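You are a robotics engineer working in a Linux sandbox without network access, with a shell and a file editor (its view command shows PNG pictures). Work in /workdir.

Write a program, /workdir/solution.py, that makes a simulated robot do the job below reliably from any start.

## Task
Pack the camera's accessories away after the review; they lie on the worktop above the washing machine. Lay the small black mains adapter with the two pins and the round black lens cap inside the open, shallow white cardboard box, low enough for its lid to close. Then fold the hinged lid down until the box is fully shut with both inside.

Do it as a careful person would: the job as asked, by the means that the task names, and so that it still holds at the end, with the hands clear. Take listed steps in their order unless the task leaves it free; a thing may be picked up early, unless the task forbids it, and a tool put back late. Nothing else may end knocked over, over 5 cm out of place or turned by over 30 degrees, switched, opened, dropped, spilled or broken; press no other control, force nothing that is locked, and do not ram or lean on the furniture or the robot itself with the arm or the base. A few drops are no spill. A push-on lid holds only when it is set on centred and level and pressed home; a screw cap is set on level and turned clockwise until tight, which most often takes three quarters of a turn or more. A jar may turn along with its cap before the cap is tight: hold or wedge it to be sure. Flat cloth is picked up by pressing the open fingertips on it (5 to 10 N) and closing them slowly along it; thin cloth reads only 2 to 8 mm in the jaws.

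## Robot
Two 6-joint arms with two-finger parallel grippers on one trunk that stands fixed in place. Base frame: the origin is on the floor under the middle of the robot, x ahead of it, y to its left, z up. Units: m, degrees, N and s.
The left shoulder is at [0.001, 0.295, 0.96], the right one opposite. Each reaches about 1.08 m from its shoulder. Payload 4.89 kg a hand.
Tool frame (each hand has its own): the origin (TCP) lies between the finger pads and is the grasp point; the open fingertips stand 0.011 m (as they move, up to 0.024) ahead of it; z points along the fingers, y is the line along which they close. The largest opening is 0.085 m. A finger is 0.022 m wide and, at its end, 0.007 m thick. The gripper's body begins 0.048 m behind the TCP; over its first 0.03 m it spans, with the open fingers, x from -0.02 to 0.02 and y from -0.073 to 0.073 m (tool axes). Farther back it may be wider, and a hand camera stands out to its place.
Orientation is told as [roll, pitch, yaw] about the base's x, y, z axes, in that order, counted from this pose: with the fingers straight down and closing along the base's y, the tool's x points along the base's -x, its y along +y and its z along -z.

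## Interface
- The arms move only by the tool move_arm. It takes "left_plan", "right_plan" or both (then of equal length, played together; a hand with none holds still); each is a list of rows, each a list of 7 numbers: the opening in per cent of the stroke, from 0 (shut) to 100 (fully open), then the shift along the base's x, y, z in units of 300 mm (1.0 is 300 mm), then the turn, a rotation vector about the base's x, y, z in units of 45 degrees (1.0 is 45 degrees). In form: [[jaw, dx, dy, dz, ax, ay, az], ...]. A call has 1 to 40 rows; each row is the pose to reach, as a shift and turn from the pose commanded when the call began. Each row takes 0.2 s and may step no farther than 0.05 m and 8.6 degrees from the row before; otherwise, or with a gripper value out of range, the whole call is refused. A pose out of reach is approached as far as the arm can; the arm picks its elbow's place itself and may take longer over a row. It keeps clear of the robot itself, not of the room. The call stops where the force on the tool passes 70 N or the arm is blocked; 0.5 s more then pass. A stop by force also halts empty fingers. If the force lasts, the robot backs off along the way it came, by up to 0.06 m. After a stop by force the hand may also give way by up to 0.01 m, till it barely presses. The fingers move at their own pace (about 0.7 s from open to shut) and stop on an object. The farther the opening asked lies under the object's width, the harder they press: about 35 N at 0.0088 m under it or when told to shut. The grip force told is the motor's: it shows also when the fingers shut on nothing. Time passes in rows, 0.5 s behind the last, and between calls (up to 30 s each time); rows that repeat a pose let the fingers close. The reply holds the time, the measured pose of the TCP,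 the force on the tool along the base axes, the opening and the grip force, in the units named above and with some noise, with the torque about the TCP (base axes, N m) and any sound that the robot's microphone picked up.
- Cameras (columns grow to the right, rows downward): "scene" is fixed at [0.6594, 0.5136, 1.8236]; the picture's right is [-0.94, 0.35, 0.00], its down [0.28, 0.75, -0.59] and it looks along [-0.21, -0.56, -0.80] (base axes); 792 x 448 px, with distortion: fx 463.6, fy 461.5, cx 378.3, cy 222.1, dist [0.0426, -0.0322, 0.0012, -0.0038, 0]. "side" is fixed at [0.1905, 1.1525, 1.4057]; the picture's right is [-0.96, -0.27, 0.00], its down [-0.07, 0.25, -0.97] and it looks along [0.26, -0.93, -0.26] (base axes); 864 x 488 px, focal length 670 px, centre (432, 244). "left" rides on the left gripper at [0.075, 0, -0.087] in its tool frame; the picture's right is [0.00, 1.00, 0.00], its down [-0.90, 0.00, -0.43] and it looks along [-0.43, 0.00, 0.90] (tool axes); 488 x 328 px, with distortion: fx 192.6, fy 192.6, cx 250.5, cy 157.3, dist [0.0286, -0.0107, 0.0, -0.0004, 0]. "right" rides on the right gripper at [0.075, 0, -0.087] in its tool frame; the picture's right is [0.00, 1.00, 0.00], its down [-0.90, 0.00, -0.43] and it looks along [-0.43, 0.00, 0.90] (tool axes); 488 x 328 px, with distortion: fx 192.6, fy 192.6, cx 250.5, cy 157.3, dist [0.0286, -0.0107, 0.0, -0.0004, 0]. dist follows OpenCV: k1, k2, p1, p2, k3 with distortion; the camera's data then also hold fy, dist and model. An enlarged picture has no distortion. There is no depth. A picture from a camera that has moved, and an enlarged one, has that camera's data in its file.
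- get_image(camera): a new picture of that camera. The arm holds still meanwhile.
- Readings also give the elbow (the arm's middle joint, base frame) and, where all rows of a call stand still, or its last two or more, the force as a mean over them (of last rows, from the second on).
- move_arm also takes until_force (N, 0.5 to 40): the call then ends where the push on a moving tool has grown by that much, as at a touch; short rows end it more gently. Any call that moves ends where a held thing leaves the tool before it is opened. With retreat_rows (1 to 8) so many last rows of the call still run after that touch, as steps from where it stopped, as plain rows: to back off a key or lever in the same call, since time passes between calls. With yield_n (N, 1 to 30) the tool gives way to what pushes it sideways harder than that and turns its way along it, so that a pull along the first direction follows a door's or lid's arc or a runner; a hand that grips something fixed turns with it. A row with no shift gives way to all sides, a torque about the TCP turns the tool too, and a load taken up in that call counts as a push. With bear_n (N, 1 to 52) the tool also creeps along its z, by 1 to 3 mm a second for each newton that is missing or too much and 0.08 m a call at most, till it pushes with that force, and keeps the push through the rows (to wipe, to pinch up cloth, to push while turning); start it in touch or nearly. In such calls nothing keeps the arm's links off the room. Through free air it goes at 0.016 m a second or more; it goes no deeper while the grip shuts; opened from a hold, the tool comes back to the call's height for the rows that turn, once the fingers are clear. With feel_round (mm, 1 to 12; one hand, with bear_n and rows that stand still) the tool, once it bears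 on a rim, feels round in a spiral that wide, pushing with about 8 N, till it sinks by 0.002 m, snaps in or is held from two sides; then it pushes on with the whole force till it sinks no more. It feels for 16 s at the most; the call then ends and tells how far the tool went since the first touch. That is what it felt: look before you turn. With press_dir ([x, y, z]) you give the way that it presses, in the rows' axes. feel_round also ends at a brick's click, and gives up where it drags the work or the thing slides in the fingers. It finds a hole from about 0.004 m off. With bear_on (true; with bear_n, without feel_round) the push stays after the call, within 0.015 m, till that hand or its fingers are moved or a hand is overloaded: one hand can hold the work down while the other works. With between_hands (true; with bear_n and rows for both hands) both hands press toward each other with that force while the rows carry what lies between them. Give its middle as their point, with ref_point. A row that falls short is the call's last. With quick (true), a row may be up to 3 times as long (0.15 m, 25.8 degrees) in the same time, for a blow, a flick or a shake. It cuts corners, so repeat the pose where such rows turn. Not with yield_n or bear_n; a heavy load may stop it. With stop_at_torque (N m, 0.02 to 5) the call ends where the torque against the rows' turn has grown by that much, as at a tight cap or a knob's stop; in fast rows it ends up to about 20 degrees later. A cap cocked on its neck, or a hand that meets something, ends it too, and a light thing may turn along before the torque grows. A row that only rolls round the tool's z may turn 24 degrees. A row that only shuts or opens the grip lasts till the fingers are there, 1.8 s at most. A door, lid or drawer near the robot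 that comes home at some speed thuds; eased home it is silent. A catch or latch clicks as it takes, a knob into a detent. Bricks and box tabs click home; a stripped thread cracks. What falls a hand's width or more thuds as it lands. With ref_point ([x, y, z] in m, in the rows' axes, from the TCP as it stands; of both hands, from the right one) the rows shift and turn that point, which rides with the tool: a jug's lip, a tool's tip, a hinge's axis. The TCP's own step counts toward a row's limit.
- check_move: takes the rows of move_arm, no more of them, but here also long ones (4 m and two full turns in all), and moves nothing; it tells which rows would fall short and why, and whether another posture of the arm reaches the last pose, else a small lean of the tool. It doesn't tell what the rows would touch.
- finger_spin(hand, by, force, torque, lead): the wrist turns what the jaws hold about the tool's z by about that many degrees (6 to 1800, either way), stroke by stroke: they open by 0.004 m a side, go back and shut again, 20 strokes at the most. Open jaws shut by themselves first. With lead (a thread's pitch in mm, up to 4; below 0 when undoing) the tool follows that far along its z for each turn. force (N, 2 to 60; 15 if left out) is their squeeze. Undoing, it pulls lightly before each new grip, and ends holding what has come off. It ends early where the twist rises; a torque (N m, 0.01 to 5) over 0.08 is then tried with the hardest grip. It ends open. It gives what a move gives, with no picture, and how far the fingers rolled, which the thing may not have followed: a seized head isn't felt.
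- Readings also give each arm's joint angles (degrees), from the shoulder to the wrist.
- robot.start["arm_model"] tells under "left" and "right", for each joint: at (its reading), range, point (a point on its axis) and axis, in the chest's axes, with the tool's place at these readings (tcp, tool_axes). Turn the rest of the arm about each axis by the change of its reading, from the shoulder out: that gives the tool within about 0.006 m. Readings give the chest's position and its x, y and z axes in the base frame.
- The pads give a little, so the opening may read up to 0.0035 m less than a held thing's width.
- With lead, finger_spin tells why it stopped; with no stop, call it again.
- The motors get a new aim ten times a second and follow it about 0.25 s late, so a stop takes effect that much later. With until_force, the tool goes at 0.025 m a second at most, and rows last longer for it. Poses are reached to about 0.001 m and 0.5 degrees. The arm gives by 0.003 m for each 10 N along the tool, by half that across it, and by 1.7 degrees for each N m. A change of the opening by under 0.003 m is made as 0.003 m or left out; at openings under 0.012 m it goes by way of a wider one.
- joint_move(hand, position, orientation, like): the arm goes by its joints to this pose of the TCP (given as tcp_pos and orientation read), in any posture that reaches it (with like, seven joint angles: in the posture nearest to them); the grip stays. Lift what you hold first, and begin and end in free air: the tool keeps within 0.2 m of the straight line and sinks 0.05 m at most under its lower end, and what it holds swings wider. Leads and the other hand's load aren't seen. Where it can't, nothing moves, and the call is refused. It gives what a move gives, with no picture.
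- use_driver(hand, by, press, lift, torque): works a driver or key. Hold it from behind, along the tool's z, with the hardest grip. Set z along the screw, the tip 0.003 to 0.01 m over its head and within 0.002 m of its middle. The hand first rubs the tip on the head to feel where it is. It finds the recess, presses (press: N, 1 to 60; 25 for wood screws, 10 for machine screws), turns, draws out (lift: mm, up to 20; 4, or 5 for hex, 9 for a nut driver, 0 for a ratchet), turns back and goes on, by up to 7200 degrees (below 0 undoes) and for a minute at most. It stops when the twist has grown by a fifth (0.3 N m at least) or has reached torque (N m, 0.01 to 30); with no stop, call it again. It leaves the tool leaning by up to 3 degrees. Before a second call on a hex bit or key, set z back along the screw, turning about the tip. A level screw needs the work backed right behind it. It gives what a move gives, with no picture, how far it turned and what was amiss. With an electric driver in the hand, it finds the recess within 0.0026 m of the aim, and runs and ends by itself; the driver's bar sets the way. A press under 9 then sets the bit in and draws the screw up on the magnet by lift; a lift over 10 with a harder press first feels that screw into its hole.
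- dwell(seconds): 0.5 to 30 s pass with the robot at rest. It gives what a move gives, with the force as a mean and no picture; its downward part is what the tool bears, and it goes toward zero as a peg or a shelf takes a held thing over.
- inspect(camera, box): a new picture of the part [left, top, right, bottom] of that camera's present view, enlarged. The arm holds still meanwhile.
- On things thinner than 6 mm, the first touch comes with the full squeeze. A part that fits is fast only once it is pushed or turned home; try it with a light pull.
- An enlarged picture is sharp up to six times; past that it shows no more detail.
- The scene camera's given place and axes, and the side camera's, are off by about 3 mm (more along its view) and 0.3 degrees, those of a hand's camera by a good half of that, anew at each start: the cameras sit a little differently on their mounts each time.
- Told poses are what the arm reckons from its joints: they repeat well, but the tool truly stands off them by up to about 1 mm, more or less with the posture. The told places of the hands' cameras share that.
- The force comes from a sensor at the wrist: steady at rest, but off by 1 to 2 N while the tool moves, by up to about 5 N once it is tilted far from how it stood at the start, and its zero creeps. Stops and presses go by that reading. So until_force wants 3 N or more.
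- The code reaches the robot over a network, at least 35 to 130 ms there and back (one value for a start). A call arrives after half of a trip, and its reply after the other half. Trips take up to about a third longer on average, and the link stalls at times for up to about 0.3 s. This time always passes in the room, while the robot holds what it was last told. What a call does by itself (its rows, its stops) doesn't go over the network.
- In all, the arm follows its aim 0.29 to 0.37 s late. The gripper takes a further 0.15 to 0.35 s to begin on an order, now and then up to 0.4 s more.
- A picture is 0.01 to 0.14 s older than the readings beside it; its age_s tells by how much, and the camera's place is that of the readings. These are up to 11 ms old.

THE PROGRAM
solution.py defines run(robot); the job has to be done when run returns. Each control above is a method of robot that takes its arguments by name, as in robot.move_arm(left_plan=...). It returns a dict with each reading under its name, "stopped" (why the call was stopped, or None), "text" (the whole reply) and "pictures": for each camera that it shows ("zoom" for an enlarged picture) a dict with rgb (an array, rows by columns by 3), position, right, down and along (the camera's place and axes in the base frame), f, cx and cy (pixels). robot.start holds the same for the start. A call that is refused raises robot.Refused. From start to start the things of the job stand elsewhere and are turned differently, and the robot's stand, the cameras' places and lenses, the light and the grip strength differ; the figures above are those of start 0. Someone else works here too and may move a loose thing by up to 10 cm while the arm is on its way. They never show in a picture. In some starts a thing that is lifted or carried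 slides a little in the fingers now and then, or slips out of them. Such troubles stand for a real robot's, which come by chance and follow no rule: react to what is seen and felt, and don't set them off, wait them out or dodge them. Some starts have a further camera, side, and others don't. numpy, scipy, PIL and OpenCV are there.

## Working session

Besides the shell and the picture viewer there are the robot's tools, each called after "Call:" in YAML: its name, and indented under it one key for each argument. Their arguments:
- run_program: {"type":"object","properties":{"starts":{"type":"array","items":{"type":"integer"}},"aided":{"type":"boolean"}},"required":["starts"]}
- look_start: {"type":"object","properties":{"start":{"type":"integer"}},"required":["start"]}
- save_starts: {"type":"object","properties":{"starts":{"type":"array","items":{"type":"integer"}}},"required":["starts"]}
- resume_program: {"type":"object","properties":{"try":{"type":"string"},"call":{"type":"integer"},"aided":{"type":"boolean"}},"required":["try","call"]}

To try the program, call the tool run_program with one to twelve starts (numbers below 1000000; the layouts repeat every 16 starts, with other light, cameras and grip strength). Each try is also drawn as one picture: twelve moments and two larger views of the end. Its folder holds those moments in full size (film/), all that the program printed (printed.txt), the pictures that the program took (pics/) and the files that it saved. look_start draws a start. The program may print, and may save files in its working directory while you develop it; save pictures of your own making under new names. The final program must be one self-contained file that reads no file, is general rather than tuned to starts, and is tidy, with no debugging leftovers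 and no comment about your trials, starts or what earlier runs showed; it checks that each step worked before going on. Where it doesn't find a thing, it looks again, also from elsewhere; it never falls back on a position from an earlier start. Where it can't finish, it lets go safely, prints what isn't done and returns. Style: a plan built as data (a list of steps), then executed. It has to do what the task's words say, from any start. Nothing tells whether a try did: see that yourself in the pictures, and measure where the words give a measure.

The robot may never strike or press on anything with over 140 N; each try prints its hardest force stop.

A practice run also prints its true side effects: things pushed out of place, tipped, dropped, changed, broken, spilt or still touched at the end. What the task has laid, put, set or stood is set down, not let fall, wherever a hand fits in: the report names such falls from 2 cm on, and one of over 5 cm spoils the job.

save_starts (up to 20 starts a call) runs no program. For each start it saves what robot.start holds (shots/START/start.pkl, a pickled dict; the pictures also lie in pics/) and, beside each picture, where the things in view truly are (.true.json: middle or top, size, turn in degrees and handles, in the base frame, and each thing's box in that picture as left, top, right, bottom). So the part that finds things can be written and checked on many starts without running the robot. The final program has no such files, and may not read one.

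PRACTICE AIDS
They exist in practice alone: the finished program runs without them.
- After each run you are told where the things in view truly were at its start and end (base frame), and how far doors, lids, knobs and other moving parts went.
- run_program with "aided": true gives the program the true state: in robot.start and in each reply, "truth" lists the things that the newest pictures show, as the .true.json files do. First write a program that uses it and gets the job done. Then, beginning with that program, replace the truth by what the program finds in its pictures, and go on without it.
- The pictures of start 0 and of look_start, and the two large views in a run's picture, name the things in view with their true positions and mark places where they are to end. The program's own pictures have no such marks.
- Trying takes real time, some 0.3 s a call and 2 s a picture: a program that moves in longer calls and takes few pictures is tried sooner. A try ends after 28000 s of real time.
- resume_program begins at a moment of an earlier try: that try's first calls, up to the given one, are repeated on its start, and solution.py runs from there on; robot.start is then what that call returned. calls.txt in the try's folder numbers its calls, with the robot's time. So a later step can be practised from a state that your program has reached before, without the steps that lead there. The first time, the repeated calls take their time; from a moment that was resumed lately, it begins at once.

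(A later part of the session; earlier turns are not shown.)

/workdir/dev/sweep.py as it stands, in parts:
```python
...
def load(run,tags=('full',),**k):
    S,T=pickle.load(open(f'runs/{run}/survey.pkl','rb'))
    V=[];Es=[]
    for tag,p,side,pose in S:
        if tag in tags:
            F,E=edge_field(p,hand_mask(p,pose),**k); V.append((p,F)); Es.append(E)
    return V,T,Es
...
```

```bash
cd /workdir && cat src/c_plan.py src/d_hand.py
```

```text
# ---------------------------------------------------------------- planning

VOXEL = 0.004
STRIDE = 2  # voxels between the places of a route
CELL = STRIDE * VOXEL
LEVELS = (0.014, 0.038, 0.075, 0.17)  # heights at which a thing's underside travels
LEVEL_RISKS = (0.1, 0.6, 4.0, 5.0)
LEANS = (0, -10, 10, -25, 25, -40, 40)
YAW_RANGE = (-150, 120)
YAW_STEP = 15
TURN_LENGTH = 0.04  # the travel that counts the same as one step of yaw
LONGEST_STEP = 0.048
JAW_PLAY = 0.012
TIP_GAP = 0.0015
OVERHANG = 0.015  # how far the fingertips may reach below a thing that rests on another
LEAST_CLEARANCE = 0.003
FULL_STRETCH = 0.805


def crowding(clearance):
    return np.exp((0.02 - clearance) / 0.004)


def arm_stretch(tcp, along, side):
    """The span that upper arm and forearm must make, and the level way out from the shoulder."""
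    wrist = tcp - WRIST_BEHIND_TCP * along - [0.06, 0.42 if side == "left" else -0.42, 0.96]
    radius = np.linalg.norm(wrist[..., :2], axis=-1)
    in_plane = np.sqrt(np.maximum(radius ** 2 - 0.127 ** 2, 0)) - 0.1
    return np.hypot(in_plane, wrist[..., 2]), wrist * [1, 1, 0] / radius[..., None]


def within_reach(pose, side):
    """The pose, drawn toward the shoulder as far as the arm needs."""
    while True:
        stretch, outward = arm_stretch(pose[:3], tool_axes(pose)[:, 2], side)
        if stretch < FULL_STRETCH:
            return pose
        pose = pose - np.r_[0.002 * outward, 0, 0, 0]


def subdivide(poses, step, swing=7.5):
    """The way from the first pose through the others, in steps no longer than these."""
    way = []
    for here, there in zip(poses, poses[1:]):
        gap = there - here
        count = int(np.ceil(max(np.linalg.norm(gap[:3]) / step, np.linalg.norm(gap[3:]) / swing, 1) - 1e-6))
        way.extend(np.linspace(here, there, count + 1)[1:])
    return way


class Room:
    """The distance to what stands on the worktop. All below a seen point counts as solid."""

    def __init__(self, points):
        self.grid = Grid(*(np.array(WORK_AREA) + [-0.24, 0.24]), VOXEL)
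        cells, inside = self.grid.cells(points)
        heights = np.full(self.grid.shape, -1.0)
        np.maximum.at(heights, cells, points[inside, 2] - WORKTOP)
        free = VOXEL * (np.arange(96) - 0.5) > heights[..., None]
        self.distance = np.moveaxis(VOXEL * ndimage.distance_transform_edt(free), 2, 0).astype(np.float32)

    def clearance(self, points):
        (rows, columns), inside = self.grid.cells(points)
        layers = np.clip(np.rint((points[inside, 2] - WORKTOP) / VOXEL), 0, len(self.distance) - 1)
        return self.distance[layers.astype(int), rows, columns].min(initial=1.0)

    def free_way(self, start, goal, side):
        """The poses by which an empty hand gets to a goal: straight, or up and round by the front."""
        options = [[start, goal]]
        for rise in (0.0, 0.06):
            top = max(start[2], goal[2]) + rise
            first, last = (raised(pose, top - pose[2]) for pose in (start, goal))
            for back in (0.0, 0.08, 0.16):
                front = [np.r_[min(start[0], goal[0]) - back, pose[1:]] for pose in (first, last)]
                options += [[start, first, last, goal], [start, first, *front, last, goal]]
        ways = [[within_reach(pose, side) for pose in subdivide(option, 0.9 * LONGEST_STEP)] for option in options]
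        clearances = [np.array([self.clearance(gripper_at(pose, STROKE)) for pose in way]) for way in ways]
        best = np.argmin([(1 + crowding(clear - 0.015)).sum() for clear in clearances])
        if clearances[best].min() < min(LEAST_CLEARANCE, self.clearance(gripper_at(start, STROKE))):
            raise Trouble(f"the {side} hand has no clear way")
        return ways[best]


@dataclass(frozen=True)
class Grip:
    """How a thing sits in the left hand. The twist is the thing's yaw less the tool's."""
    thing: Thing
    twist: float
    lean: float
    overhang: float

    @property
    def span(self):
        """From where to where the thing reaches along the line on which the fingers close."""
        across = self.thing.surface @ turn("z", self.twist)[1]
        return across.min(), across.max()

    @property
    def width(self):
        return round(np.ptp(self.span), 3)

    def pose(self, foot, yaw):
        """The pose that holds the thing level with its foot at this point."""
        _, across, along = tool_axes([0, 0, 0, 0, -self.lean, yaw]).T
        tip = TIP_GAP + FINGER_HALF_WIDTH * abs(np.sin(np.radians(self.lean))) - self.overhang
        middle = max(self.thing.height / 2, tip)
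        ahead = (middle - tip) / -along[2] - tip_length(self.width)
        return np.r_[foot + UP * middle + along * ahead + across * np.mean(self.span), 0, -self.lean, yaw]


@dataclass(frozen=True)
class Route:
    """One carry: the grip, the thing's places before and after, and the poses in between."""
    grip: Grip
    start: Place
    way: list
    end: Place

    @property
    def first_pose(self):
        return self.grip.pose(self.start.foot, self.way[0][5])

    @property
    def last_pose(self):
        lift = self.grip.overhang if self.end.level < OVERHANG else 0.0
        return self.grip.pose(self.end.foot + UP * lift, self.way[-1][5])

    def back_from(self, pose):
        passed = np.linalg.norm((np.array(self.way) - pose)[:, :3], axis=1).argmin()
        return Route(self.grip, self.start, self.way[passed::-1], self.start)


class Lattice:
    """Prices per metre over heights, turns, rows and columns.

    A stop on it is a height in metres and the indices of a turn, a row and a column.
    """

    def __init__(self, levels, price):
        self.levels, self.price = levels, price

    def cheapest_path(self, entry, leave):
        """The cost and the stops of the best path, given what entering and leaving at each node costs."""
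        node, source = np.arange(self.price.size).reshape(self.price.shape), self.price.size
        neighbours = ((node[1:], node[:-1], np.diff(self.levels).reshape(-1, 1, 1, 1)),
                      (node[:, 1:], node[:, :-1], TURN_LENGTH),
                      (node[..., 1:, :], node[..., :-1, :], CELL), (node[..., 1:], node[..., :-1], CELL),
                      (node[..., 1:, 1:], node[..., :-1, :-1], np.sqrt(2) * CELL),
                      (node[..., 1:, :-1], node[..., :-1, 1:], np.sqrt(2) * CELL))
        links = [(length * (self.price.flat[one] + self.price.flat[other]) / 2, one, other)
                 for one, other, length in neighbours] + [(entry, np.full_like(node, source), node)]
        costs, *ends = (np.concatenate([link[part][np.isfinite(link[0])] for link in links]) for part in range(3))
        totals, parents = dijkstra(sparse.csr_matrix((costs, ends), shape=(source + 1,) * 2), directed=False,
                                   indices=source, return_predecessors=True)
        totals = totals[:-1] + leave.ravel()
        path = [totals.argmin()]
        while 0 <= parents[path[0]] < source:
            path.insert(0, parents[path[0]])
        heights, *others = np.unravel_index(path, node.shape)
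        return totals.min(), np.column_stack([self.levels[heights], *others])

    def leg_cost(self, here, there):
        """The cost of the straight way between two stops, priced by the worst nodes round it."""
        level, spin, row, column = np.linspace(here, there, 80).T
        height = np.interp(level, self.levels, np.arange(len(self.levels))).round(6)
        prices = [self.price[tuple(np.array([one(height), other(spin), np.rint(row), np.rint(column)], int))]
                  for one, other in product((np.floor, np.ceil), repeat=2)]
        rise, turning, *shift = np.abs(there - here) * [1, TURN_LENGTH, CELL, CELL]
        return max(np.linalg.norm([rise, *shift]), turning) * np.max(prices, axis=0).mean()

    def straighten(self, stops):
        """The stops that remain when straight legs replace whatever costs no less."""
        spent = np.cumsum([0, *map(self.leg_cost, stops, stops[1:])])
        kept = [0]
        while (here := kept[-1]) < len(stops) - 1:
            kept.append(next(n for n in range(len(stops) - 1, here, -1)
                             if self.leg_cost(stops[here], stops[n]) <= 1.02 * (spent[n] - spent[here])))
        return stops[kept]


Option = namedtuple("Option", "grip yaws tolls")


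class Planner:
    """Searches the grips, heights, turns and places by which a thing can be carried.

    Height costs more the nearer it is to the worktop's front, since a thing may slip.
    """

    def __init__(self, room, place, low, high, front):
        self.room, self.place = room, place
        middle = np.rint((place.foot[:2] - room.grid.corner) / VOXEL).astype(int)
        self.origin, beyond = (np.maximum(span / CELL, 0).astype(int)
                               for span in (place.foot[:2] - low, high - place.foot[:2]))
        self.first, self.last = middle - STRIDE * self.origin, middle + STRIDE * beyond
        self.feet = self.window(room.grid.points())
        self.exposure = 1 + np.exp(np.minimum((front + 0.07 - self.feet[..., 0]) / 0.015, 5))

    def window(self, layer, shift=(0, 0)):
        return layer[tuple(slice(lo, hi + 1, STRIDE) for lo, hi in zip(self.first + shift, self.last + shift))]

    def clearances(self, offsets):
        """The clearance of a body, given about a foot on the worktop, at each place."""
        voxels = np.rint(offsets[np.argsort(offsets[:, 2])] / VOXEL).astype(int)
        underside = voxels[np.unique(voxels[:, 0] * 1000 + voxels[:, 1], return_index=True)[1]]
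        least = np.ones(self.feet.shape[:2], np.float32)
        for voxel in underside[underside[:, 2] < len(self.room.distance)]:
            np.minimum(least, self.window(self.room.distance[max(voxel[2], 0)], voxel[:2]), out=least)
        return least

    def strain(self, grip, level, yaw, carrying):
        """A price at each place for how crowded the hand and how stretched the arm would be."""
        pose = grip.pose(UP * level, yaw)
        body = gripper_at(pose, grip.width + (0 if carrying else JAW_PLAY))
        if carrying:
            body = np.vstack([body, grip.thing.surface @ turn("z", yaw + grip.twist).T + UP * level])
        is_low = body[:, 2] < level + 0.015
        low, high = self.clearances(body[is_low]), self.clearances(body[~is_low])
        tcp = self.feet + pose[:3] + UP * (0 if carrying else LEVELS[2] - level)
        stretch, _ = arm_stretch(tcp, tool_axes(pose)[:, 2], "left")
        price = crowding(low) + crowding(high) + 12 * np.exp((stretch - FULL_STRETCH) / 0.008)
        return np.where((np.minimum(low, high) > LEAST_CLEARANCE) & (stretch < FULL_STRETCH), price, np.inf)

    def access(self, thing, level, overhang, yaw):
        """The strain at each place of taking a thing there, with the hand about upright and at this yaw."""
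        yaws = [(yaw + twist + 180) % 360 - 180 for twist in (0, 180)]
        return np.min([self.strain(Grip(thing, 0, lean, overhang), level, tool_yaw, False)
                       for tool_yaw in yaws if YAW_RANGE[0] <= tool_yaw <= YAW_RANGE[1] for lean in LEANS[:3]], 0)

    def grips(self, thing, twists=(0, 180)):
        """Each grip with the tool's yaws and the toll for picking the thing up at them, the best first."""
        options = []
        for twist, lean in product((0,) if thing.is_round else twists, LEANS):
            if abs(lean) > 25 and (thing.is_round or twist % 180):
                continue
            grip = Grip(thing, twist, lean, OVERHANG if self.place.level > OVERHANG else 0.0)
            yaws = np.arange(-180, 180, YAW_STEP) + (0 if thing.is_round else self.place.yaw % YAW_STEP)
            yaws = yaws[(yaws >= YAW_RANGE[0]) & (yaws <= YAW_RANGE[1])]
            tolls = np.full(len(yaws), np.inf)
            for t, yaw in enumerate(yaws):
                if thing.is_round or abs((yaw + twist - self.place.yaw + 180) % 360 - 180) < 1:
                    price = self.strain(grip, self.place.level, yaw, False)[tuple(self.origin)]
                    tolls[t] = 0.15 * price + 0.5 * (lean / 25) ** 2 + (3 if twist % 90 else 0)
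            options.append(Option(grip, yaws, tolls))
        return sorted(options, key=lambda option: option.tolls.min())

    def route(self, options, end_level, end_cost, daring=1.0):
        """The cheapest carry. end_cost tells, for a yaw of the thing, what ending at each place costs."""
        end_cost, least, best = cache(end_cost), np.inf, None
        for option in options:
            if option.tolls.min() < least:
                cost, route = self.route_with(*option, end_level, end_cost, daring)
                if cost < least:
                    least, best = cost, route
        if best is None:
            raise Trouble(f"there is no clear way to grip and carry the {options[0].grip.thing.name}")
        return best

    def route_with(self, grip, yaws, tolls, end_level, end_cost, daring):
        usable = np.array(LEVELS) - grip.overhang > max(self.place.level, end_level) + 0.012
        levels, risks = (np.array(values)[usable].reshape(-1, 1, 1, 1) for values in (LEVELS, LEVEL_RISKS))
        strains = np.array([[self.strain(grip, level, yaw, True) for yaw in yaws] for level in levels.flat])
        price = 1 + strains + risks * self.exposure / daring
        lattice = Lattice(levels.ravel(), price)

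        entry = np.full(price.shape, np.inf)
        entry[(..., *self.origin)] = tolls + ((levels - self.place.level) * price)[(..., *self.origin)]
        leave = (levels - end_level) * price + [
            0.15 * self.strain(grip, end_level, yaw, False) + end_cost((yaw + grip.twist) % 360) for yaw in yaws]
        cost, stops = lattice.cheapest_path(entry, leave)
        if not np.isfinite(cost):
            return cost, None

        stops = lattice.straighten(stops)
        feet = np.c_[self.place.foot[:2] + CELL * (stops[:, 2:] - self.origin), WORKTOP + stops[:, 0]]
        poses = [grip.pose(foot, yaws[int(spin)]) for foot, spin in zip(feet, stops[:, 1])]
        way = poses[:1]
        for n in range(1, len(poses)):
            pace = LONGEST_STEP if stops[n - 1:n + 1, 0].max() > LEVELS[1] else 0.028
            way += subdivide(poses[n - 1:n + 1], pace) + [poses[n]]
        DEBUG.append((grip, cost, np.array([self.room.clearance(gripper_at(p, grip.width)) for p in subdivide(poses[:1] + poses, 0.01)]), tolls[int(stops[0, 1])]))
        return cost, Route(grip, self.place, way, Place(*feet[-1, :2], poses[-1][5] + grip.twist, end_level))
DEBUG=[]

# ---------------------------------------------------------------- the hands

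class Hand:
    """One arm with its gripper and camera. Both hands share the newest readings."""

    def __init__(self, robot, side, readings):
        self.robot, self.side, self.readings = robot, side, readings
        self.aimed_opening = STROKE
        self.lens = readings["pictures"][side]
        axes = tool_axes(self.pose)
        self.camera_offset = (self.lens["position"] - self.pose[:3]) @ axes
        self.camera_axes = np.array([self.lens[name] for name in ("right", "down", "along")]) @ axes

    @property
    def pose(self):
        return np.r_[self.readings[self.side + "_tcp_pos"], self.readings[self.side + "_orientation"]]

    @property
    def opening(self):
        return self.readings[self.side + "_opening"]

    def holds(self, grip):
        return (self.aimed_opening == 0 and grip.thing.width - 0.005 < self.opening < grip.width + 0.005
                and "left the tool" not in (self.readings["stopped"] or ""))

    def play(self, start, poses, **options):
        """One call with a row for each pose; returns why it was stopped, if it was."""
        jaw = min(100 * self.aimed_opening / STROKE, 100)
        turns = Rotation.from_matrix([tool_axes(pose) @ tool_axes(start).T for pose in poses]).as_rotvec(degrees=True)
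        rows = np.c_[np.full(len(poses), jaw), (np.array(poses) - start)[:, :3] / 0.3, turns / 45]
        self.readings.update(self.robot.move_arm(**{self.side + "_plan": rows.tolist()}, **options))
        return self.readings["stopped"]

    def follow(self, poses, step=LONGEST_STEP, **options):
        way = [self.pose] + subdivide([self.pose, *poses], step)
        rows = 40 if np.linalg.norm(np.ptp(way, axis=0)[3:]) < 160 else 20  # a rotation vector tells under half a turn
        for first in range(0, len(way) - 1, rows):
            stopped = self.play(way[first], way[first + 1:first + rows + 1], **options)
            if stopped:
                return stopped
        return None

    def move(self, poses, step=LONGEST_STEP, **options):
        """Pass through poses where nothing should be in the way."""
        stopped = self.follow(poses, step, **options)
        if stopped:
            raise Trouble(f"the {self.side} hand was {stopped}")
        if np.linalg.norm((self.pose - poses[-1])[:3]) > 0.01:
            raise Trouble(f"the {self.side} hand could not reach its aim")

    def lower(self, poses, above=0.012, below=0.006):
        """Go down toward the last pose until something is touched; returns by how much too early."""
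        *way, last = poses
        if not self.follow([*way, raised(last, above)], 0.02, until_force=6):
            self.follow([raised(last, -below)], 0.0012, until_force=4)
        return self.pose[2] - last[2]

    def set_opening(self, opening):
        self.aimed_opening = opening
        self.play(self.pose, [self.pose] * 2)

    def viewpoint(self, camera, lean):
        """The pose that puts the camera at this point, looking ahead and down."""
        pose = np.r_[camera, 0, -lean, 0]
        return pose - np.r_[tool_axes(pose) @ self.camera_offset, 0, 0, 0]

    def frame(self, points):
        """The part of the camera's view that shows these points."""
        seen = ((points - self.pose[:3]) @ tool_axes(self.pose) - self.camera_offset) @ self.camera_axes.T
        pixels = self.lens["f"] * seen[:, :2] / np.maximum(seen[:, 2:], 0.05) + [self.lens["cx"], self.lens["cy"]]
        return np.r_[pixels.min(0), pixels.max(0)] / np.tile(self.lens["rgb"].shape[1::-1], 2)

    def view(self, part):
        """An enlarged picture of a part of the view, given in fractions of its width and height."""
        box = np.clip(part, 0, 1) * np.tile(np.subtract(self.lens["rgb"].shape[1::-1], 1), 2)
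        reply = self.robot.inspect(camera=self.side, box=[int(value) for value in box])
        return View(reply["pictures"]["zoom"], gripper_at(self.pose, round(min(self.opening, STROKE), 3)))
```

```bash
cd /workdir && cat src/e_job.py
```

```text
# ---------------------------------------------------------------- the job

SURVEY_LANES = {"right": (-0.04, -0.19, -0.34), "left": (0.42, 0.27, 0.12)}
SURVEY_STATIONS = ((0.38, 1.32, 5), (0.48, 1.30, 0), (0.58, 1.30, 0),
                   (0.58, 1.38, 25), (0.52, 1.27, 35), (0.44, 1.40, 25))  # the camera's x and z, and the lean
SURVEY_PART = (0.195, 0.015, 0.83, 0.65)
PARKING = {"left": (0.40, 0.42, 1.32), "right": (0.40, -0.42, 1.32)}
CLOSE_STANDPOINTS = ((-0.13, -0.07), (-0.02, 0.0), (-0.13, 0.07))  # the camera, from the place looked at
PLAIN = 1.4  # a certainty that no partial likeness reaches
FIT_PERCH = 3.0  # the highest cost at which the adapter's place will do for resting the cap on it
SEARCH_RADII = (0.02, 0.11)  # how far from its last place a thing is looked for, first and then


class Job:
    """What is known of the worktop, and the actions that change it."""

    def __init__(self, robot):
        readings = dict(robot.start)
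        self.left, self.right = Hand(robot, "left", readings), Hand(robot, "right", readings)
        self.fixtures = np.zeros((0, 3))
        self.room = self.box = self.lid_angle = None
        self.lane_shifts = cycle((0.0, 0.05, -0.05))  # each survey looks from other places than the last
        self.places = {}
        self.stage = Place(0.0, 0.0, 0.0)  # where the adapter was set to bear the cap
        self.fresh = set()  # what has been seen since a hand last touched anything
        self.is_shut = False

    # -- moving about

    def travel(self, hand, goal):
        hand.move(self.room.free_way(hand.pose, goal, hand.side) if self.room else [goal])

    def park(self, hand):
        goal = hand.viewpoint(PARKING[hand.side], 5)
        if np.linalg.norm((hand.pose - goal)[:3]) > 0.01:
            hand.aimed_opening = STROKE
            self.travel(hand, goal)

    def make_room_for(self, hand):
        self.park(self.right if hand is self.left else self.left)

    def obstacles(self, things=()):
        return np.vstack([self.fixtures, self.box.to_base(box_surface(self.lid_angle)),
                          *(self.places[thing].to_base(thing.surface) for thing in things)])

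    # -- looking

    def survey(self):
        """Map the worktop with both hand cameras and find the box, the cap and the adapter."""
        views, shift = [], next(self.lane_shifts)
        for hand in (self.right, self.left):
            self.make_room_for(hand)
            hand.aimed_opening = STROKE
            for lane, y in enumerate(SURVEY_LANES[hand.side]):
                for x, z, lean in SURVEY_STATIONS[::-1 if lane % 2 else 1]:
                    self.travel(hand, within_reach(hand.viewpoint((x, y + shift, z), lean), hand.side))
                    views.append(hand.view(SURVEY_PART))

        grid = Grid(*WORK_AREA, 0.002)
        box = search(views, rim_pattern(), grid, np.arange(-44, 45, 2), True)
        if box.certainty < 0.5:
            raise Trouble("the box is not to be seen")
        self.box, self.lid_angle = box, measure_lid(views, box)
        cloud = edge_cloud(views)
        on_box = cKDTree(box.to_base(box_surface(self.lid_angle))).query(cloud)[0] < 0.012
        self.fixtures = cloud[~on_box & ~within_box(box, cloud, 0.008)]
        self.places, self.fresh = {}, set()
        for thing in (CAP, ADAPTER):
            self.places[thing] = place = self.best_place(thing, views, grid)
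            low = self.fixtures[:, 2] < WORKTOP + place.level + thing.height + 0.012
            self.fixtures = self.fixtures[~(low & (place.distance(self.fixtures) < 0.05))]
        self.room = Room(self.obstacles())

    def best_place(self, thing, views, grid, allowed=True):
        """Where the views show a thing best: loose on the worktop or in the box."""
        feet = grid.points()
        tall = self.fixtures[self.fixtures[:, 2] > WORKTOP + 0.05, :2]
        allowed = allowed & (cKDTree(tall).query(feet[..., :2], distance_upper_bound=0.02)[0] > thing.width / 2)
        if thing is ADAPTER and self.places[CAP].level < OVERHANG:
            allowed = allowed & (self.places[CAP].distance(feet) > 0.03)
        yaws = [0.0] if thing.is_round else np.arange(0, 360, 8)
        choices = ((thing.loose, ~within_box(self.box, feet, 0.01)),
                   (thing.boxed, within_box(self.box, feet, -thing.width / 2)))
        found = [search(views, pattern, grid, yaws, allowed & part)
                 for patterns, part in choices for pattern in patterns]
        return max(found, key=lambda place: place.certainty)

    def best_place_near(self, thing, views, radius):
        last = self.places[thing]
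        grid = Grid.around(last, radius + 0.06, 0.0015)
        return self.best_place(thing, views, grid, last.distance(grid.points()) < radius)

    def close_views(self, hand, place, height, region):
        """Pictures of a region from three standpoints about this high above a place."""
        self.make_room_for(hand)
        views = []
        for standpoint in CLOSE_STANDPOINTS:
            cameras = [place.foot + [*standpoint, height] + [-back, 0, rise]
                       for back, rise in product((0.0, 0.04, 0.08, 0.16), (0.0, 0.05))]
            poses = [within_reach(hand.viewpoint(camera, 0), hand.side) for camera in cameras]
            self.travel(hand, max(poses, key=lambda pose: min(self.room.clearance(gripper_at(pose, STROKE)), 0.035)))
            views.append(hand.view(hand.frame(region)))
        return views

    def look_at_box(self):
        """Find the box anew, and whatever has been laid into it."""
        region = self.box.to_base(block((-0.13, 0.13), (-0.14, 0.14), (0.0, 0.22), 1.0))
        views = self.close_views(self.right, self.box, 0.4, region)
        grid = Grid.around(self.box, 0.28, 0.002)
        box = search(views, rim_pattern(), grid, self.box.yaw + np.arange(-30, 31, 2),
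                     self.box.distance(grid.points()) < SEARCH_RADII[-1])
        if box.certainty < 1:
            self.places = {}
            raise Trouble("the box is not where it was")
        packed = [thing for thing in (CAP, ADAPTER) if self.is_packed(thing)]
        self.box, self.lid_angle = box, measure_lid(views, box)
        self.room = Room(self.obstacles())
        self.fresh.add("box")
        for thing in packed:
            self.accept(thing, (self.best_place_near(thing, views, radius) for radius in SEARCH_RADII))

    def look_at(self, thing):
        """Find a thing at close range, unless it has been seen since it was last touched."""
        if thing in self.fresh:
            return
        if self.is_packed(thing):
            self.look_at_box()
            return
        last = self.places[thing]

        def sightings():
            for radius in SEARCH_RADII:
                span = (-radius - 0.06, radius + 0.06)
                views = self.close_views(self.left, last, 0.34, last.foot + block(span, span, (0.0, 0.0), 1.0))
                yield self.best_place_near(thing, views, radius)

        self.accept(thing, sightings())

    def accept(self, thing, sightings):
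        """Take the first plain sighting, else the last. If that is doubtful, a new survey is due."""
        for place in sightings:
            if place.certainty >= PLAIN:
                break
        if place.certainty < 1:
            self.places = {}
            raise Trouble(f"the {thing.name} is not where it was expected")
        self.places[thing] = place
        self.fresh.add(thing)

    # -- what holds

    def is_surveyed(self):
        return len(self.places) == 2

    def is_packed(self, thing):
        return thing in self.places and bool(within_box(self.box, self.places[thing].foot))

    def is_perched(self):
        return self.is_packed(CAP) or CAP in self.places and self.places[CAP].level > OVERHANG

    def is_staged(self):
        return self.is_perched() or self.is_surveyed() and self.stage.distance(self.places[ADAPTER].foot) < 0.02

    # -- carrying

    def planner(self, thing):
        """A planner over the part of the worktop between the box, the cap and the adapter."""
        corners = self.box.to_base(block(*zip(-BOX_HALF, BOX_HALF), (0.0, 0.0), 1.0))
        feet = np.vstack([corners, *(place.foot for place in self.places.values())])[:, :2]
        front = corners[:, 0].min()
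        room = Room(self.obstacles([other for other in self.places if other is not thing]))
        return Planner(room, self.places[thing], (front + 0.02, feet[:, 1].min()), feet.max(0) + [0.09, 0.02], front)

    def free_adapter(self):
        """If the fingers have no room at the adapter's sides, take it however they can and shift it a little."""
        planner = self.planner(ADAPTER)
        sideways, anyhow = planner.grips(ADAPTER), planner.grips(ADAPTER, range(0, 360, 30))
        if sideways[0].tolls.min() > anyhow[0].tolls.min() + 8:
            self.carry(planner.route(
                anyhow, 0.0, lambda yaw: 0.3 * planner.access(ADAPTER, 0.0, 0.0, yaw) + planner.exposure, 0.1))

    def perch_cost(self, planner, yaw):
        """How ill each place suits the adapter, turned by this yaw, as a rest for the cap."""
        hand = planner.access(CAP, ADAPTER.height, ADAPTER.height, yaw)
        rest = crowding(planner.clearances(CAP.surface * [1.4, 1.4, 1]))
        return 0.4 * (hand + rest) + planner.exposure - 1 + (self.places[CAP].distance(planner.feet) / 0.11) ** 3

    def stage_adapter(self):
        for thing in (CAP, ADAPTER):
            self.look_at(thing)
        self.free_adapter()
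        planner = self.planner(ADAPTER)
        if self.perch_cost(planner, self.places[ADAPTER].yaw)[tuple(planner.origin)] > FIT_PERCH:
            self.carry(planner.route(planner.grips(ADAPTER), 0.0, partial(self.perch_cost, planner)))
        self.stage = self.places[ADAPTER]

    def perch_cap(self):
        for thing in (ADAPTER, CAP):
            self.look_at(thing)
        if self.is_perched() or not self.is_staged():
            return
        planner = self.planner(CAP)
        rest = replace(self.places[ADAPTER], level=ADAPTER.height)
        distance = rest.distance(planner.feet)
        end_cost = np.where(distance == distance.min(), 0, np.inf)
        self.carry(replace(planner.route(planner.grips(CAP), rest.level, lambda yaw: end_cost, 0.2), end=rest))

    def pack(self, thing):
        if "box" not in self.fresh:
            self.look_at_box()
            self.fresh.discard(thing)
        self.look_at(thing)
        if self.is_packed(thing) or not self.is_perched():
            return
        if thing is ADAPTER:
            self.free_adapter()
        planner = self.planner(thing)
        own = self.box.to_own(planner.feet)[..., :2]

        def end_cost(yaw):
            outline = (thing.surface @ turn("z", yaw - self.box.yaw).T)[:, :2]
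            margin = np.minimum(BOX_HALF - own - outline.max(0), BOX_HALF + own + outline.min(0)).min(-1) - BOX_WALL
            beside = planner.clearances(thing.surface @ turn("z", yaw).T + UP * BOX_FLOOR)
            cost = 0.3 * crowding(beside) + (np.linalg.norm(own - thing.slot, axis=-1) / 0.03) ** 2
            return np.where((margin > 0.008) & (beside > LEAST_CLEARANCE), cost, np.inf)

        self.carry(planner.route(planner.grips(thing), BOX_FLOOR, end_cost))

    def carry(self, route):
        """Pick a thing up, carry it along a route, set it down and see where it lies."""
        thing = route.grip.thing
        self.make_room_for(self.left)
        self.fresh.clear()
        is_down = False
        try:
            self.pick_up(route)
            is_down = self.deliver(route)
            if not is_down:
                is_down = self.deliver(route.back_from(self.left.pose))
                raise Trouble(f"the {thing.name} met something on its way")
        finally:
            self.let_go(route.grip, is_down)
        self.look_at(thing)
        if route.end.distance(self.places[thing].foot) > 0.02:
            raise Trouble(f"the {thing.name} is not where it was set down")

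    def pick_up(self, route):
        """Feel for the ground beside the thing, so that the fingertips take it at the right height."""
        hand, grip, pose, level = self.left, route.grip, route.first_pose, route.start.level
        hand.aimed_opening = opening = grip.width + JAW_PLAY
        self.travel(hand, raised(pose, LEVELS[-1] - level))
        growth = (tip_length(grip.width) - tip_length(opening)) * -tool_axes(pose)[2, 2]
        spare = TIP_GAP + growth + (level - grip.overhang if grip.overhang else 0.0)
        early = hand.lower([raised(pose, LEVELS[2] - level), raised(pose, -spare)], 0.008)
        if early > 0.005:
            raise Trouble(f"the fingers met something on their way to the {grip.thing.name}")
        hand.move([raised(pose, early if early > -0.005 else 0.0)])
        hand.set_opening(0.0)
        if not hand.holds(grip):
            raise Trouble(f"the fingers did not close on the {grip.thing.name}")

    def deliver(self, route):
        """Bring the held thing to rest at the route's end; returns whether nothing was in the way."""
        hand, thing = self.left, route.grip.thing
        arrived = not hand.follow(route.way)
        if arrived:
            arrived = hand.lower([route.last_pose], 0.014, route.end.level + 0.006) < 0.022
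        if not hand.holds(route.grip):
            self.places[thing] = replace(route.start, x=hand.pose[0], y=hand.pose[1], level=0.0)
            raise Trouble(f"the {thing.name} slipped out of the fingers")
        self.places[thing] = route.end
        return arrived

    def let_go(self, grip, is_down):
        """Open the fingers, though only once what they hold has ground under it, and lift them clear."""
        hand = self.left
        if hand.holds(grip) and not is_down:
            hand.lower([raised(hand.pose, WORKTOP + 0.02 - hand.pose[2])])
        if hand.aimed_opening == 0:
            hand.set_opening(min(max(hand.opening, grip.width) + JAW_PLAY, STROKE))
        height = max(WORKTOP + LEVELS[2] + 0.02 - hand.pose[2], 0.0)
        hand.follow([raised(hand.pose, height), within_reach(raised(hand.pose, height + 0.08), "left")], 0.025)

    # -- the lid

    def lid_pose(self, angle, lean, depth, offset, opening):
        """The right hand astride the lid's edge, which lies this deep between the fingers."""
        pose = np.r_[0, 0, 0, -lean, 0, 90 + self.box.yaw]
        _, across, along = tool_axes(pose).T
        pose[:3] = self.box.to_base(lid_edge(angle)) + along * (depth - tip_length(opening)) - across * offset
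        return pose

    def fold_lid(self):
        """Lead the lid down between loosely parted fingers, so that it neither falls nor drags the box."""
        hand, gap = self.right, 0.03
        if "box" not in self.fresh:
            self.look_at_box()
        if not (self.is_packed(CAP) and self.is_packed(ADAPTER)):
            return
        self.make_room_for(hand)
        self.fresh.clear()
        hand.aimed_opening = 0.045
        above, astride = (self.lid_pose(self.lid_angle, 15, depth, -0.004, 0.045) for depth in (-0.035, 0.02))
        self.travel(hand, above)
        if hand.follow([astride], until_force=5):
            hand.move([above])
            raise Trouble("the fingers met the lid's edge")
        hand.aimed_opening = gap
        arc = [self.lid_pose(angle, np.interp(angle, [8, 75], [55, 15]), np.interp(angle, [6, 30], [0.011, 0.018]),
                             np.interp(angle, [30, 75], [gap / 2, 0]), gap)
               for angle in np.linspace(self.lid_angle - 4, 6, 22)]
        drawing_out = [self.lid_pose(angle, 55, depth, gap / 2, gap)
                       for angle, depth in ((4, 0.008), (2.5, 0.005), (1, 0.002), (0, -0.002), (0, -0.008))]
        self.lid_angle = 0.0
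        try:
            hand.move(arc)
            hand.move(drawing_out, 0.001)
        finally:
            clear = hand.pose - np.r_[tool_axes(hand.pose) @ [0.0, 0.012, 0.032], 0, 0, 0]
            hand.move([clear, raised(clear, 0.06)])

    def press_lid(self):
        """Touch the lid near its free edge: it is shut if it is felt at the height of the rim."""
        hand = self.right
        top = self.box.to_base([0.02 - BOX_HALF[0], 0.0, SHUT_HEIGHT + tip_length(hand.aimed_opening)])
        touch = np.r_[top, 0, 0, 90 + self.box.yaw]
        hand.move([raised(touch, 0.07)])
        early = hand.lower([touch], 0.012, 0.008)
        hand.move([raised(touch, 0.07)])
        if early < -0.005:
            self.look_at_box()
            raise Trouble("the lid has not come down")
        if early > 0.004:
            raise Trouble("the lid does not lie flat on the box")
        self.is_shut = True


# ---------------------------------------------------------------- the plan

@dataclass(frozen=True)
class Step:
    aim: str
    is_done: Callable
    act: Callable
    tries: int = 5


PLAN = [
    Step("find the box, the adapter and the cap", Job.is_surveyed, Job.survey, tries=4),
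    Step("set the adapter in a clear place beside the cap", Job.is_staged, Job.stage_adapter),
    Step("rest the cap on the adapter for a deep grip", Job.is_perched, Job.perch_cap),
    Step("lay the cap in the box", partial(Job.is_packed, thing=CAP), partial(Job.pack, thing=CAP)),
    Step("lay the adapter in the box", partial(Job.is_packed, thing=ADAPTER), partial(Job.pack, thing=ADAPTER)),
    Step("fold the lid down", lambda job: job.lid_angle == 0, Job.fold_lid, tries=3),
    Step("make sure that the box is shut", lambda job: job.is_shut, Job.press_lid, tries=3),
]


def run(robot):
    """Always work on the first step that does not hold, so that a mishap leads back to the step it undid."""
    job, tries = Job(robot), Counter()
    while step := next((step for step in PLAN if not step.is_done(job)), None):
        if tries[step] == step.tries:
            break
        tries[step] += 1
        try:
            step.act(job)
        except (Trouble, robot.Refused) as trouble:
            print(f"Trying to {step.aim}: {trouble}.")
    for hand in (job.left, job.right):
        try:
            job.park(hand)
        except (Trouble, robot.Refused) as trouble:
            print(f"Withdrawing: {trouble}.")
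    print("Not done: " + "; ".join(step.aim for step in PLAN if not step.is_done(job)) + "." if step else "Done.")
```

```bash
cd /workdir && ls runs | tail -20; cat dev/suffix.py; cat mk.sh; tail -40 runs/020_start113/log.txt | cut -c1-260
```

```text
018_start3
018_start5
018_start7
018_start9
019_start101
019_start103
019_start104
019_start105
019_start106
019_start107
019_start108
019_start109
020_start105
020_start110
020_start111
020_start112
020_start113
020_start114
020_start115
020_start116


# ======== dev logging
import pickle,time
_T={}; _V=[]; _EV=[]; _t=[0.0]
def LOG(*a):
    with open('log.txt','a') as f: print('%.0f'%_t[0],*a,file=f)
class Proxy:
    def __init__(s,r): s._r=r; s.start=r.start; s.Refused=r.Refused; s._note(r.start)
    def _note(s,r):
        _t[0]=r.get('t',_t[0])
        for t in r.get('truth',[]): _T[t['name']]=t
    def inspect(s,**k):
        r=s._r.inspect(**k); s._note(r); s.last=r['pictures']['zoom']; return r
    def move_arm(s,**k):
        r=s._r.move_arm(**k); s._note(r); h='left' if 'left_plan' in k else 'right'
        LOG(' ',h[0],len(k[h+'_plan']),r[h+'_tcp_pos'],r[h+'_orientation'],'F',r[h+'_contact_force'],'w',r[h+'_opening'],(r['stopped'] or '')[:80],*[l for l in r['text'].split('\n') if 'heard' in l])
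        return r
_view=Hand.view
def view(self,part):
    v=_view(self,part); v.number=len(_V); _V.append((self.robot.last,(self.pose[:3],tool_axes(self.pose),self.opening))); return v
Hand.view=view
def _fmt(p): return '(%.4f %.4f %.0f L%.3f c%.2f)'%(p.x,p.y,p.yaw,p.level,p.certainty)
_bp=Job.best_place
def best_place(self,thing,views,grid,allowed=True):
    p=_bp(self,thing,views,grid,allowed); t=_T.get(thing.name); e=''
    if t:
        c=np.array(t['centre'])-(0 if thing.is_round else turn('z',t['yaw'])[:,0]*.009)
        e='err %+.1f %+.1f yaw %+.0f L%.3f tilt %d'%((p.x-c[0])*1e3,(p.y-c[1])*1e3,0 if thing.is_round else (p.yaw-t['yaw']+180)%360-180,t['foot_top_z'][0]-.9,t['tilt'])
    LOG('SEE',thing.name,len(views),_fmt(p),e); _EV.append((thing.name,[v.number for v in views],dict(_T))); return p
Job.best_place=best_place
_ml=measure_lid
def measure_lid(views,box):
    a=_ml(views,box); t=_T.get('camera box'); LOG('BOX',_fmt(box),a,*(t and (t['centre'],t['yaw'],_T['camera box lid']['now']) or ())); _EV.append(('box',[v.number for v in views],dict(_T))); return a
_carry=Job.carry
def carry(self,r):
    d=[x for x in DEBUG if x[0]==r.grip][-1]; DEBUG.clear()
    LOG('CARRY',r.grip.thing.name,'lean',r.grip.lean,'yaw %.0f>%.0f cost %.1f toll %.1f clear %.0f top %.3f'%(r.way[0][5],r.way[-1][5],d[1],d[3],d[2].min()*1e3,max(p[2] for p in r.way)),_fmt(r.end))
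    np.save('fixtures.npy',self.fixtures); _carry(self,r)
Job.carry=carry
_lower=Hand.lower
def lower(self,*a):
    e=_lower(self,*a); LOG('EARLY %.1f'%(e*1e3)); return e
Hand.lower=lower
_run=run
def run(robot):
    try: _run(Proxy(robot))
    finally: pickle.dump((_V,_EV),open('looks.pkl','wb'))
#!/bin/bash
cd /workdir
if [ "$1" = final ]; then cat src/[a-y]_*.py | grep -v 'DEBUG' > solution.py; else cat src/[a-y]_*.py dev/suffix.py > solution.py; fi
python -m py_compile solution.py && wc -l solution.py
119   l 4 [0.8052, 0.3723, 1.1526] [0.0, 0.1, 0.1] F [0.3, -0.1, 0.3] w 0.0484 
120   l 4 [0.6964, 0.4423, 1.1525] [0.0, -0.1, 0.1] F [0.1, -0.6, 0.1] w 0.0484 
120 SEE mains adapter 3 (0.7523 0.3742 320 L0.000 c1.80) err -0.6 +1.6 yaw -2 L0.000 tilt 0
120 CARRY mains adapter lean -40 yaw -40>50 cost 2.9 toll 1.7 clear 18 top 0.940 (0.7763 0.3582 50 L0.000 c0.00)
129   l 8 [0.7525, 0.3751, 1.102] [-0.2, 35.2, -35.7] F [0.7, 1.2, 0.1] w 0.0484 
130   l 5 [0.7493, 0.376, 1.1115] [0.1, 34.8, -35.5] F [0.6, 0.9, -0.4] w 0.0484 
132   l 7 [0.714, 0.1907, 1.1534] [-0.1, 0.2, -0.1] F [-0.5, -0.2, 0.3] w 0.0484 
134   l 4 [0.8243, 0.2604, 1.1518] [-0.2, 0.2, -0.1] F [0.3, 0.0, -0.3] w 0.0484 
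136   l 4 [0.7141, 0.331, 1.1525] [0.2, -0.4, -0.1] F [-0.1, -0.4, -0.1] w 0.0484 
136 SEE lens cap 3 (0.7691 0.2598 0 L0.000 c1.90) err -0.9 -0.2 yaw +0 L0.000 tilt 0
137   l 1 [0.6978, 0.3051, 1.1523] [0.5, 0.2, 0.5] F [0.2, -0.2, 0.1] w 0.0484 
139   l 4 [0.8062, 0.3745, 1.1531] [-0.3, -0.1, -0.1] F [-0.2, -0.2, 0.0] w 0.0484 
141   l 4 [0.6981, 0.4449, 1.1524] [0.1, 0.0, -0.1] F [0.2, -0.3, 0.1] w 0.0484 
141 SEE mains adapter 3 (0.7525 0.3737 320 L0.000 c1.83) err -0.4 +1.2 yaw -2 L0.000 tilt 0
141 CARRY mains adapter lean -40 yaw -40>50 cost 2.9 toll 1.7 clear 20 top 0.940 (0.7765 0.3577 50 L0.000 c0.00)
150   l 8 [0.7519, 0.3767, 1.1024] [-0.1, 34.8, -35.2] F [0.6, 0.9, -0.5] w 0.0484 
151   l 5 [0.7489, 0.3779, 1.1126] [0.0, 34.6, -35.2] F [0.6, 1.0, -0.4] w 0.0484 
153   l 7 [0.7138, 0.1898, 1.1525] [0.2, 0.3, 0.0] F [0.3, -0.2, 0.1] w 0.0484 
156   l 4 [0.824, 0.2597, 1.1532] [0.0, -0.2, 0.0] F [0.6, 0.1, -0.1] w 0.0484 
158   l 4 [0.7139, 0.3308, 1.1518] [-0.2, -0.2, 0.0] F [0.3, -0.3, -0.2] w 0.0484 
158 SEE lens cap 3 (0.7689 0.2596 0 L0.000 c1.89) err -1.1 -0.4 yaw +0 L0.000 tilt 0
159   l 1 [0.6974, 0.3044, 1.1535] [0.1, 0.4, 0.1] F [0.2, -0.4, 0.1] w 0.0484 
161   l 4 [0.8079, 0.3751, 1.1512] [-0.1, 0.1, 0.1] F [0.3, -0.2, -0.1] w 0.0484 
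162   l 4 [0.6974, 0.444, 1.1532] [-0.2, -0.1, 0.1] F [0.1, -0.6, -0.1] w 0.0484 
162 SEE mains adapter 3 (0.7507 0.3713 325 L0.000 c1.79) err -2.2 -1.3 yaw +3 L0.000 tilt 0
162 CARRY mains adapter lean -40 yaw -35>55 cost 2.6 toll 1.5 clear 20 top 0.940 (0.7747 0.3553 55 L0.000 c0.00)
171   l 8 [0.7505, 0.3758, 1.1055] [0.2, 33.3, -30.0] F [0.8, 1.4, -0.3] w 0.0484 
172   l 5 [0.746, 0.3779, 1.1143] [0.2, 33.2, -29.9] F [0.5, 1.1, -0.3] w 0.0484 
174   l 6 [0.7136, 0.1904, 1.1519] [0.2, 0.0, 0.1] F [0.6, -0.2, -0.1] w 0.0484 
176   l 4 [0.8243, 0.2599, 1.1527] [0.0, -0.1, 0.1] F [-0.2, -0.3, -0.1] w 0.0484 
178   l 4 [0.7137, 0.3301, 1.1526] [-0.1, -0.1, -0.4] F [0.3, -0.2, -0.3] w 0.0484 
178 SEE lens cap 3 (0.7695 0.2594 0 L0.000 c1.90) err -0.5 -0.6 yaw +0 L0.000 tilt 0
179   l 1 [0.6958, 0.3025, 1.1527] [0.1, 0.0, 0.1] F [0.5, -0.2, -0.2] w 0.0484 
180   l 4 [0.8055, 0.3721, 1.1525] [-0.1, 0.2, 0.1] F [0.0, -0.1, 0.0] w 0.0484 
182   l 4 [0.696, 0.4417, 1.1525] [-0.2, 0.0, 0.1] F [0.8, -0.2, -0.1] w 0.0484 
182 SEE mains adapter 3 (0.7524 0.3738 320 L0.000 c1.85) err -0.5 +1.3 yaw -2 L0.000 tilt 0
182 CARRY mains adapter lean -40 yaw -40>50 cost 3.0 toll 1.7 clear 18 top 0.940 (0.7764 0.3578 50 L0.000 c0.00)
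191   l 8 [0.7525, 0.3754, 1.1029] [0.2, 34.9, -35.0] F [0.7, 1.1, 0.3] w 0.0484 
192   l 5 [0.7484, 0.3763, 1.1127] [0.3, 34.8, -35.0] F [0.4, 0.8, -0.3] w 0.0484 
194   l 8 [0.4831, 0.4208, 1.2391] [-0.1, -5.1, 0.0] F [0.4, -0.7, -0.3] w 0.0851 
```

```bash
cd /workdir && ls shots | head; python - <<'E'
import pickle,pprint,glob
s=pickle.load(open(sorted(glob.glob('shots/*/start.pkl'))[0],'rb'))
pprint.pprint(s['arm_model'],width=160)
E
grep -v '^[0-9]*   [lr] ' runs/020_start113/log.txt | head -20; ls runs/020_start113; sed -n 1,5p runs/020_start113/calls.txt
```

```text
0
1
10
11
12
13
14
15
2
3
{'left': {'at': [25.42, -7.26, 0.0, 72.77, 65.61, 89.91, 25.46],
          'axis': [[0.0, 0.0, -1.0],
                   [0.4293, 0.9032, 0.0],
                   [0.0, 0.0, 0.0],
                   [0.4293, 0.9032, 0.0],
                   [-0.4293, -0.9032, 0.0],
                   [0.9032, -0.4293, 0.0017],
                   [-0.0008, 0.0022, 1.0]],
          'point': [[0.06, 0.42, 0.0],
                    [0.0008, 0.2954, 0.0],
                    [0.0008, 0.2954, 0.0],
                    [0.0085, 0.4367, 0.4216],
                    [0.3307, 0.2836, 0.5841],
                    [0.2762, 0.1689, 0.5841],
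                    [0.3666, 0.1257, 0.4843]],
          'range': [[-170.0, 170.0], [-95.0, 112.0], [0.0, 0.0], [2.0, 164.0], [-66.0, 273.0], [-170.0, 170.0], [-175.0, 175.0]],
          'slides': [False, False, False, False, False, False, False],
          'tcp': [0.3667, 0.1254, 0.3422],
          'tool_axes': [[-1.0, -0.0008, -0.0008], [-0.0008, 1.0, -0.0022], [0.0008, -0.0022, -1.0]]},
 'right': {'at': [3.49, -14.76, 0.0, 77.94, 63.27, 90.0, 3.45],
           'axis': [[0.0, 0.0, 1.0],
                    [-0.0609, 0.9981, 0.0],
                    [0.0, 0.0, 0.0],
                    [-0.0609, 0.9981, 0.0],
                    [0.0609, -0.9981, 0.0],
                    [-0.9981, -0.0609, -0.0017],
                    [0.0017, 0.0001, -1.0]],
           'point': [[0.06, -0.42, 0.0],
                     [0.0516, -0.2823, 0.0],
                     [0.0516, -0.2823, 0.0],
                     [-0.0485, -0.4196, 0.411],
                     [0.3006, -0.3983, 0.5879],
                     [0.2929, -0.2715, 0.5879],
                     [0.3929, -0.2654, 0.488]],
           'range': [[-170.0, 170.0], [-95.0, 112.0], [0.0, 0.0], [2.0, 164.0], [-66.0, 273.0], [-170.0, 170.0], [-175.0, 175.0]],
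           'slides': [False, False, False, False, False, False, False],
           'tcp': [0.3931, -0.2654, 0.346],
           'tool_axes': [[-1.0, -0.0008, -0.0017], [-0.0008, 1.0, 0.0001], [0.0017, 0.0001, -1.0]]}}
61 BOX (0.6478 -0.1096 0 L0.000 c1.79) 98.25 [0.65, -0.11, 0.918] -90.0 98.0
61 SEE lens cap 36 (0.7690 0.2596 0 L0.000 c1.63) err -1.0 -0.4 yaw +0 L0.000 tilt 0
61 SEE mains adapter 36 (0.7501 0.3727 323 L0.000 c1.37) err -2.9 +0.1 yaw +1 L0.000 tilt 0
96 SEE lens cap 3 (0.7695 0.2594 0 L0.000 c1.90) err -0.5 -0.6 yaw +0 L0.000 tilt 0
101 SEE mains adapter 3 (0.7505 0.3716 325 L0.000 c1.82) err -2.4 -0.9 yaw +3 L0.000 tilt 0
101 CARRY mains adapter lean -40 yaw -35>55 cost 2.6 toll 1.5 clear 20 top 0.940 (0.7745 0.3556 55 L0.000 c0.00)
116 SEE lens cap 3 (0.7693 0.2600 0 L0.000 c1.88) err -0.7 +0.0 yaw +0 L0.000 tilt 0
120 SEE mains adapter 3 (0.7523 0.3742 320 L0.000 c1.80) err -0.6 +1.6 yaw -2 L0.000 tilt 0
120 CARRY mains adapter lean -40 yaw -40>50 cost 2.9 toll 1.7 clear 18 top 0.940 (0.7763 0.3582 50 L0.000 c0.00)
136 SEE lens cap 3 (0.7691 0.2598 0 L0.000 c1.90) err -0.9 -0.2 yaw +0 L0.000 tilt 0
141 SEE mains adapter 3 (0.7525 0.3737 320 L0.000 c1.83) err -0.4 +1.2 yaw -2 L0.000 tilt 0
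141 CARRY mains adapter lean -40 yaw -40>50 cost 2.9 toll 1.7 clear 20 top 0.940 (0.7765 0.3577 50 L0.000 c0.00)
158 SEE lens cap 3 (0.7689 0.2596 0 L0.000 c1.89) err -1.1 -0.4 yaw +0 L0.000 tilt 0
162 SEE mains adapter 3 (0.7507 0.3713 325 L0.000 c1.79) err -2.2 -1.3 yaw +3 L0.000 tilt 0
162 CARRY mains adapter lean -40 yaw -35>55 cost 2.6 toll 1.5 clear 20 top 0.940 (0.7747 0.3553 55 L0.000 c0.00)
178 SEE lens cap 3 (0.7695 0.2594 0 L0.000 c1.90) err -0.5 -0.6 yaw +0 L0.000 tilt 0
182 SEE mains adapter 3 (0.7524 0.3738 320 L0.000 c1.85) err -0.5 +1.3 yaw -2 L0.000 tilt 0
182 CARRY mains adapter lean -40 yaw -40>50 cost 3.0 toll 1.7 clear 18 top 0.940 (0.7764 0.3578 50 L0.000 c0.00)
calls.txt
film
film.png
fixtures.npy
log.txt
looks.pkl
pics
printed.txt
solution.py
1 1.9 s move_arm
2 3.5 s move_arm
3 3.6 s inspect
4 5.0 s move_arm
5 5.1 s inspect
```

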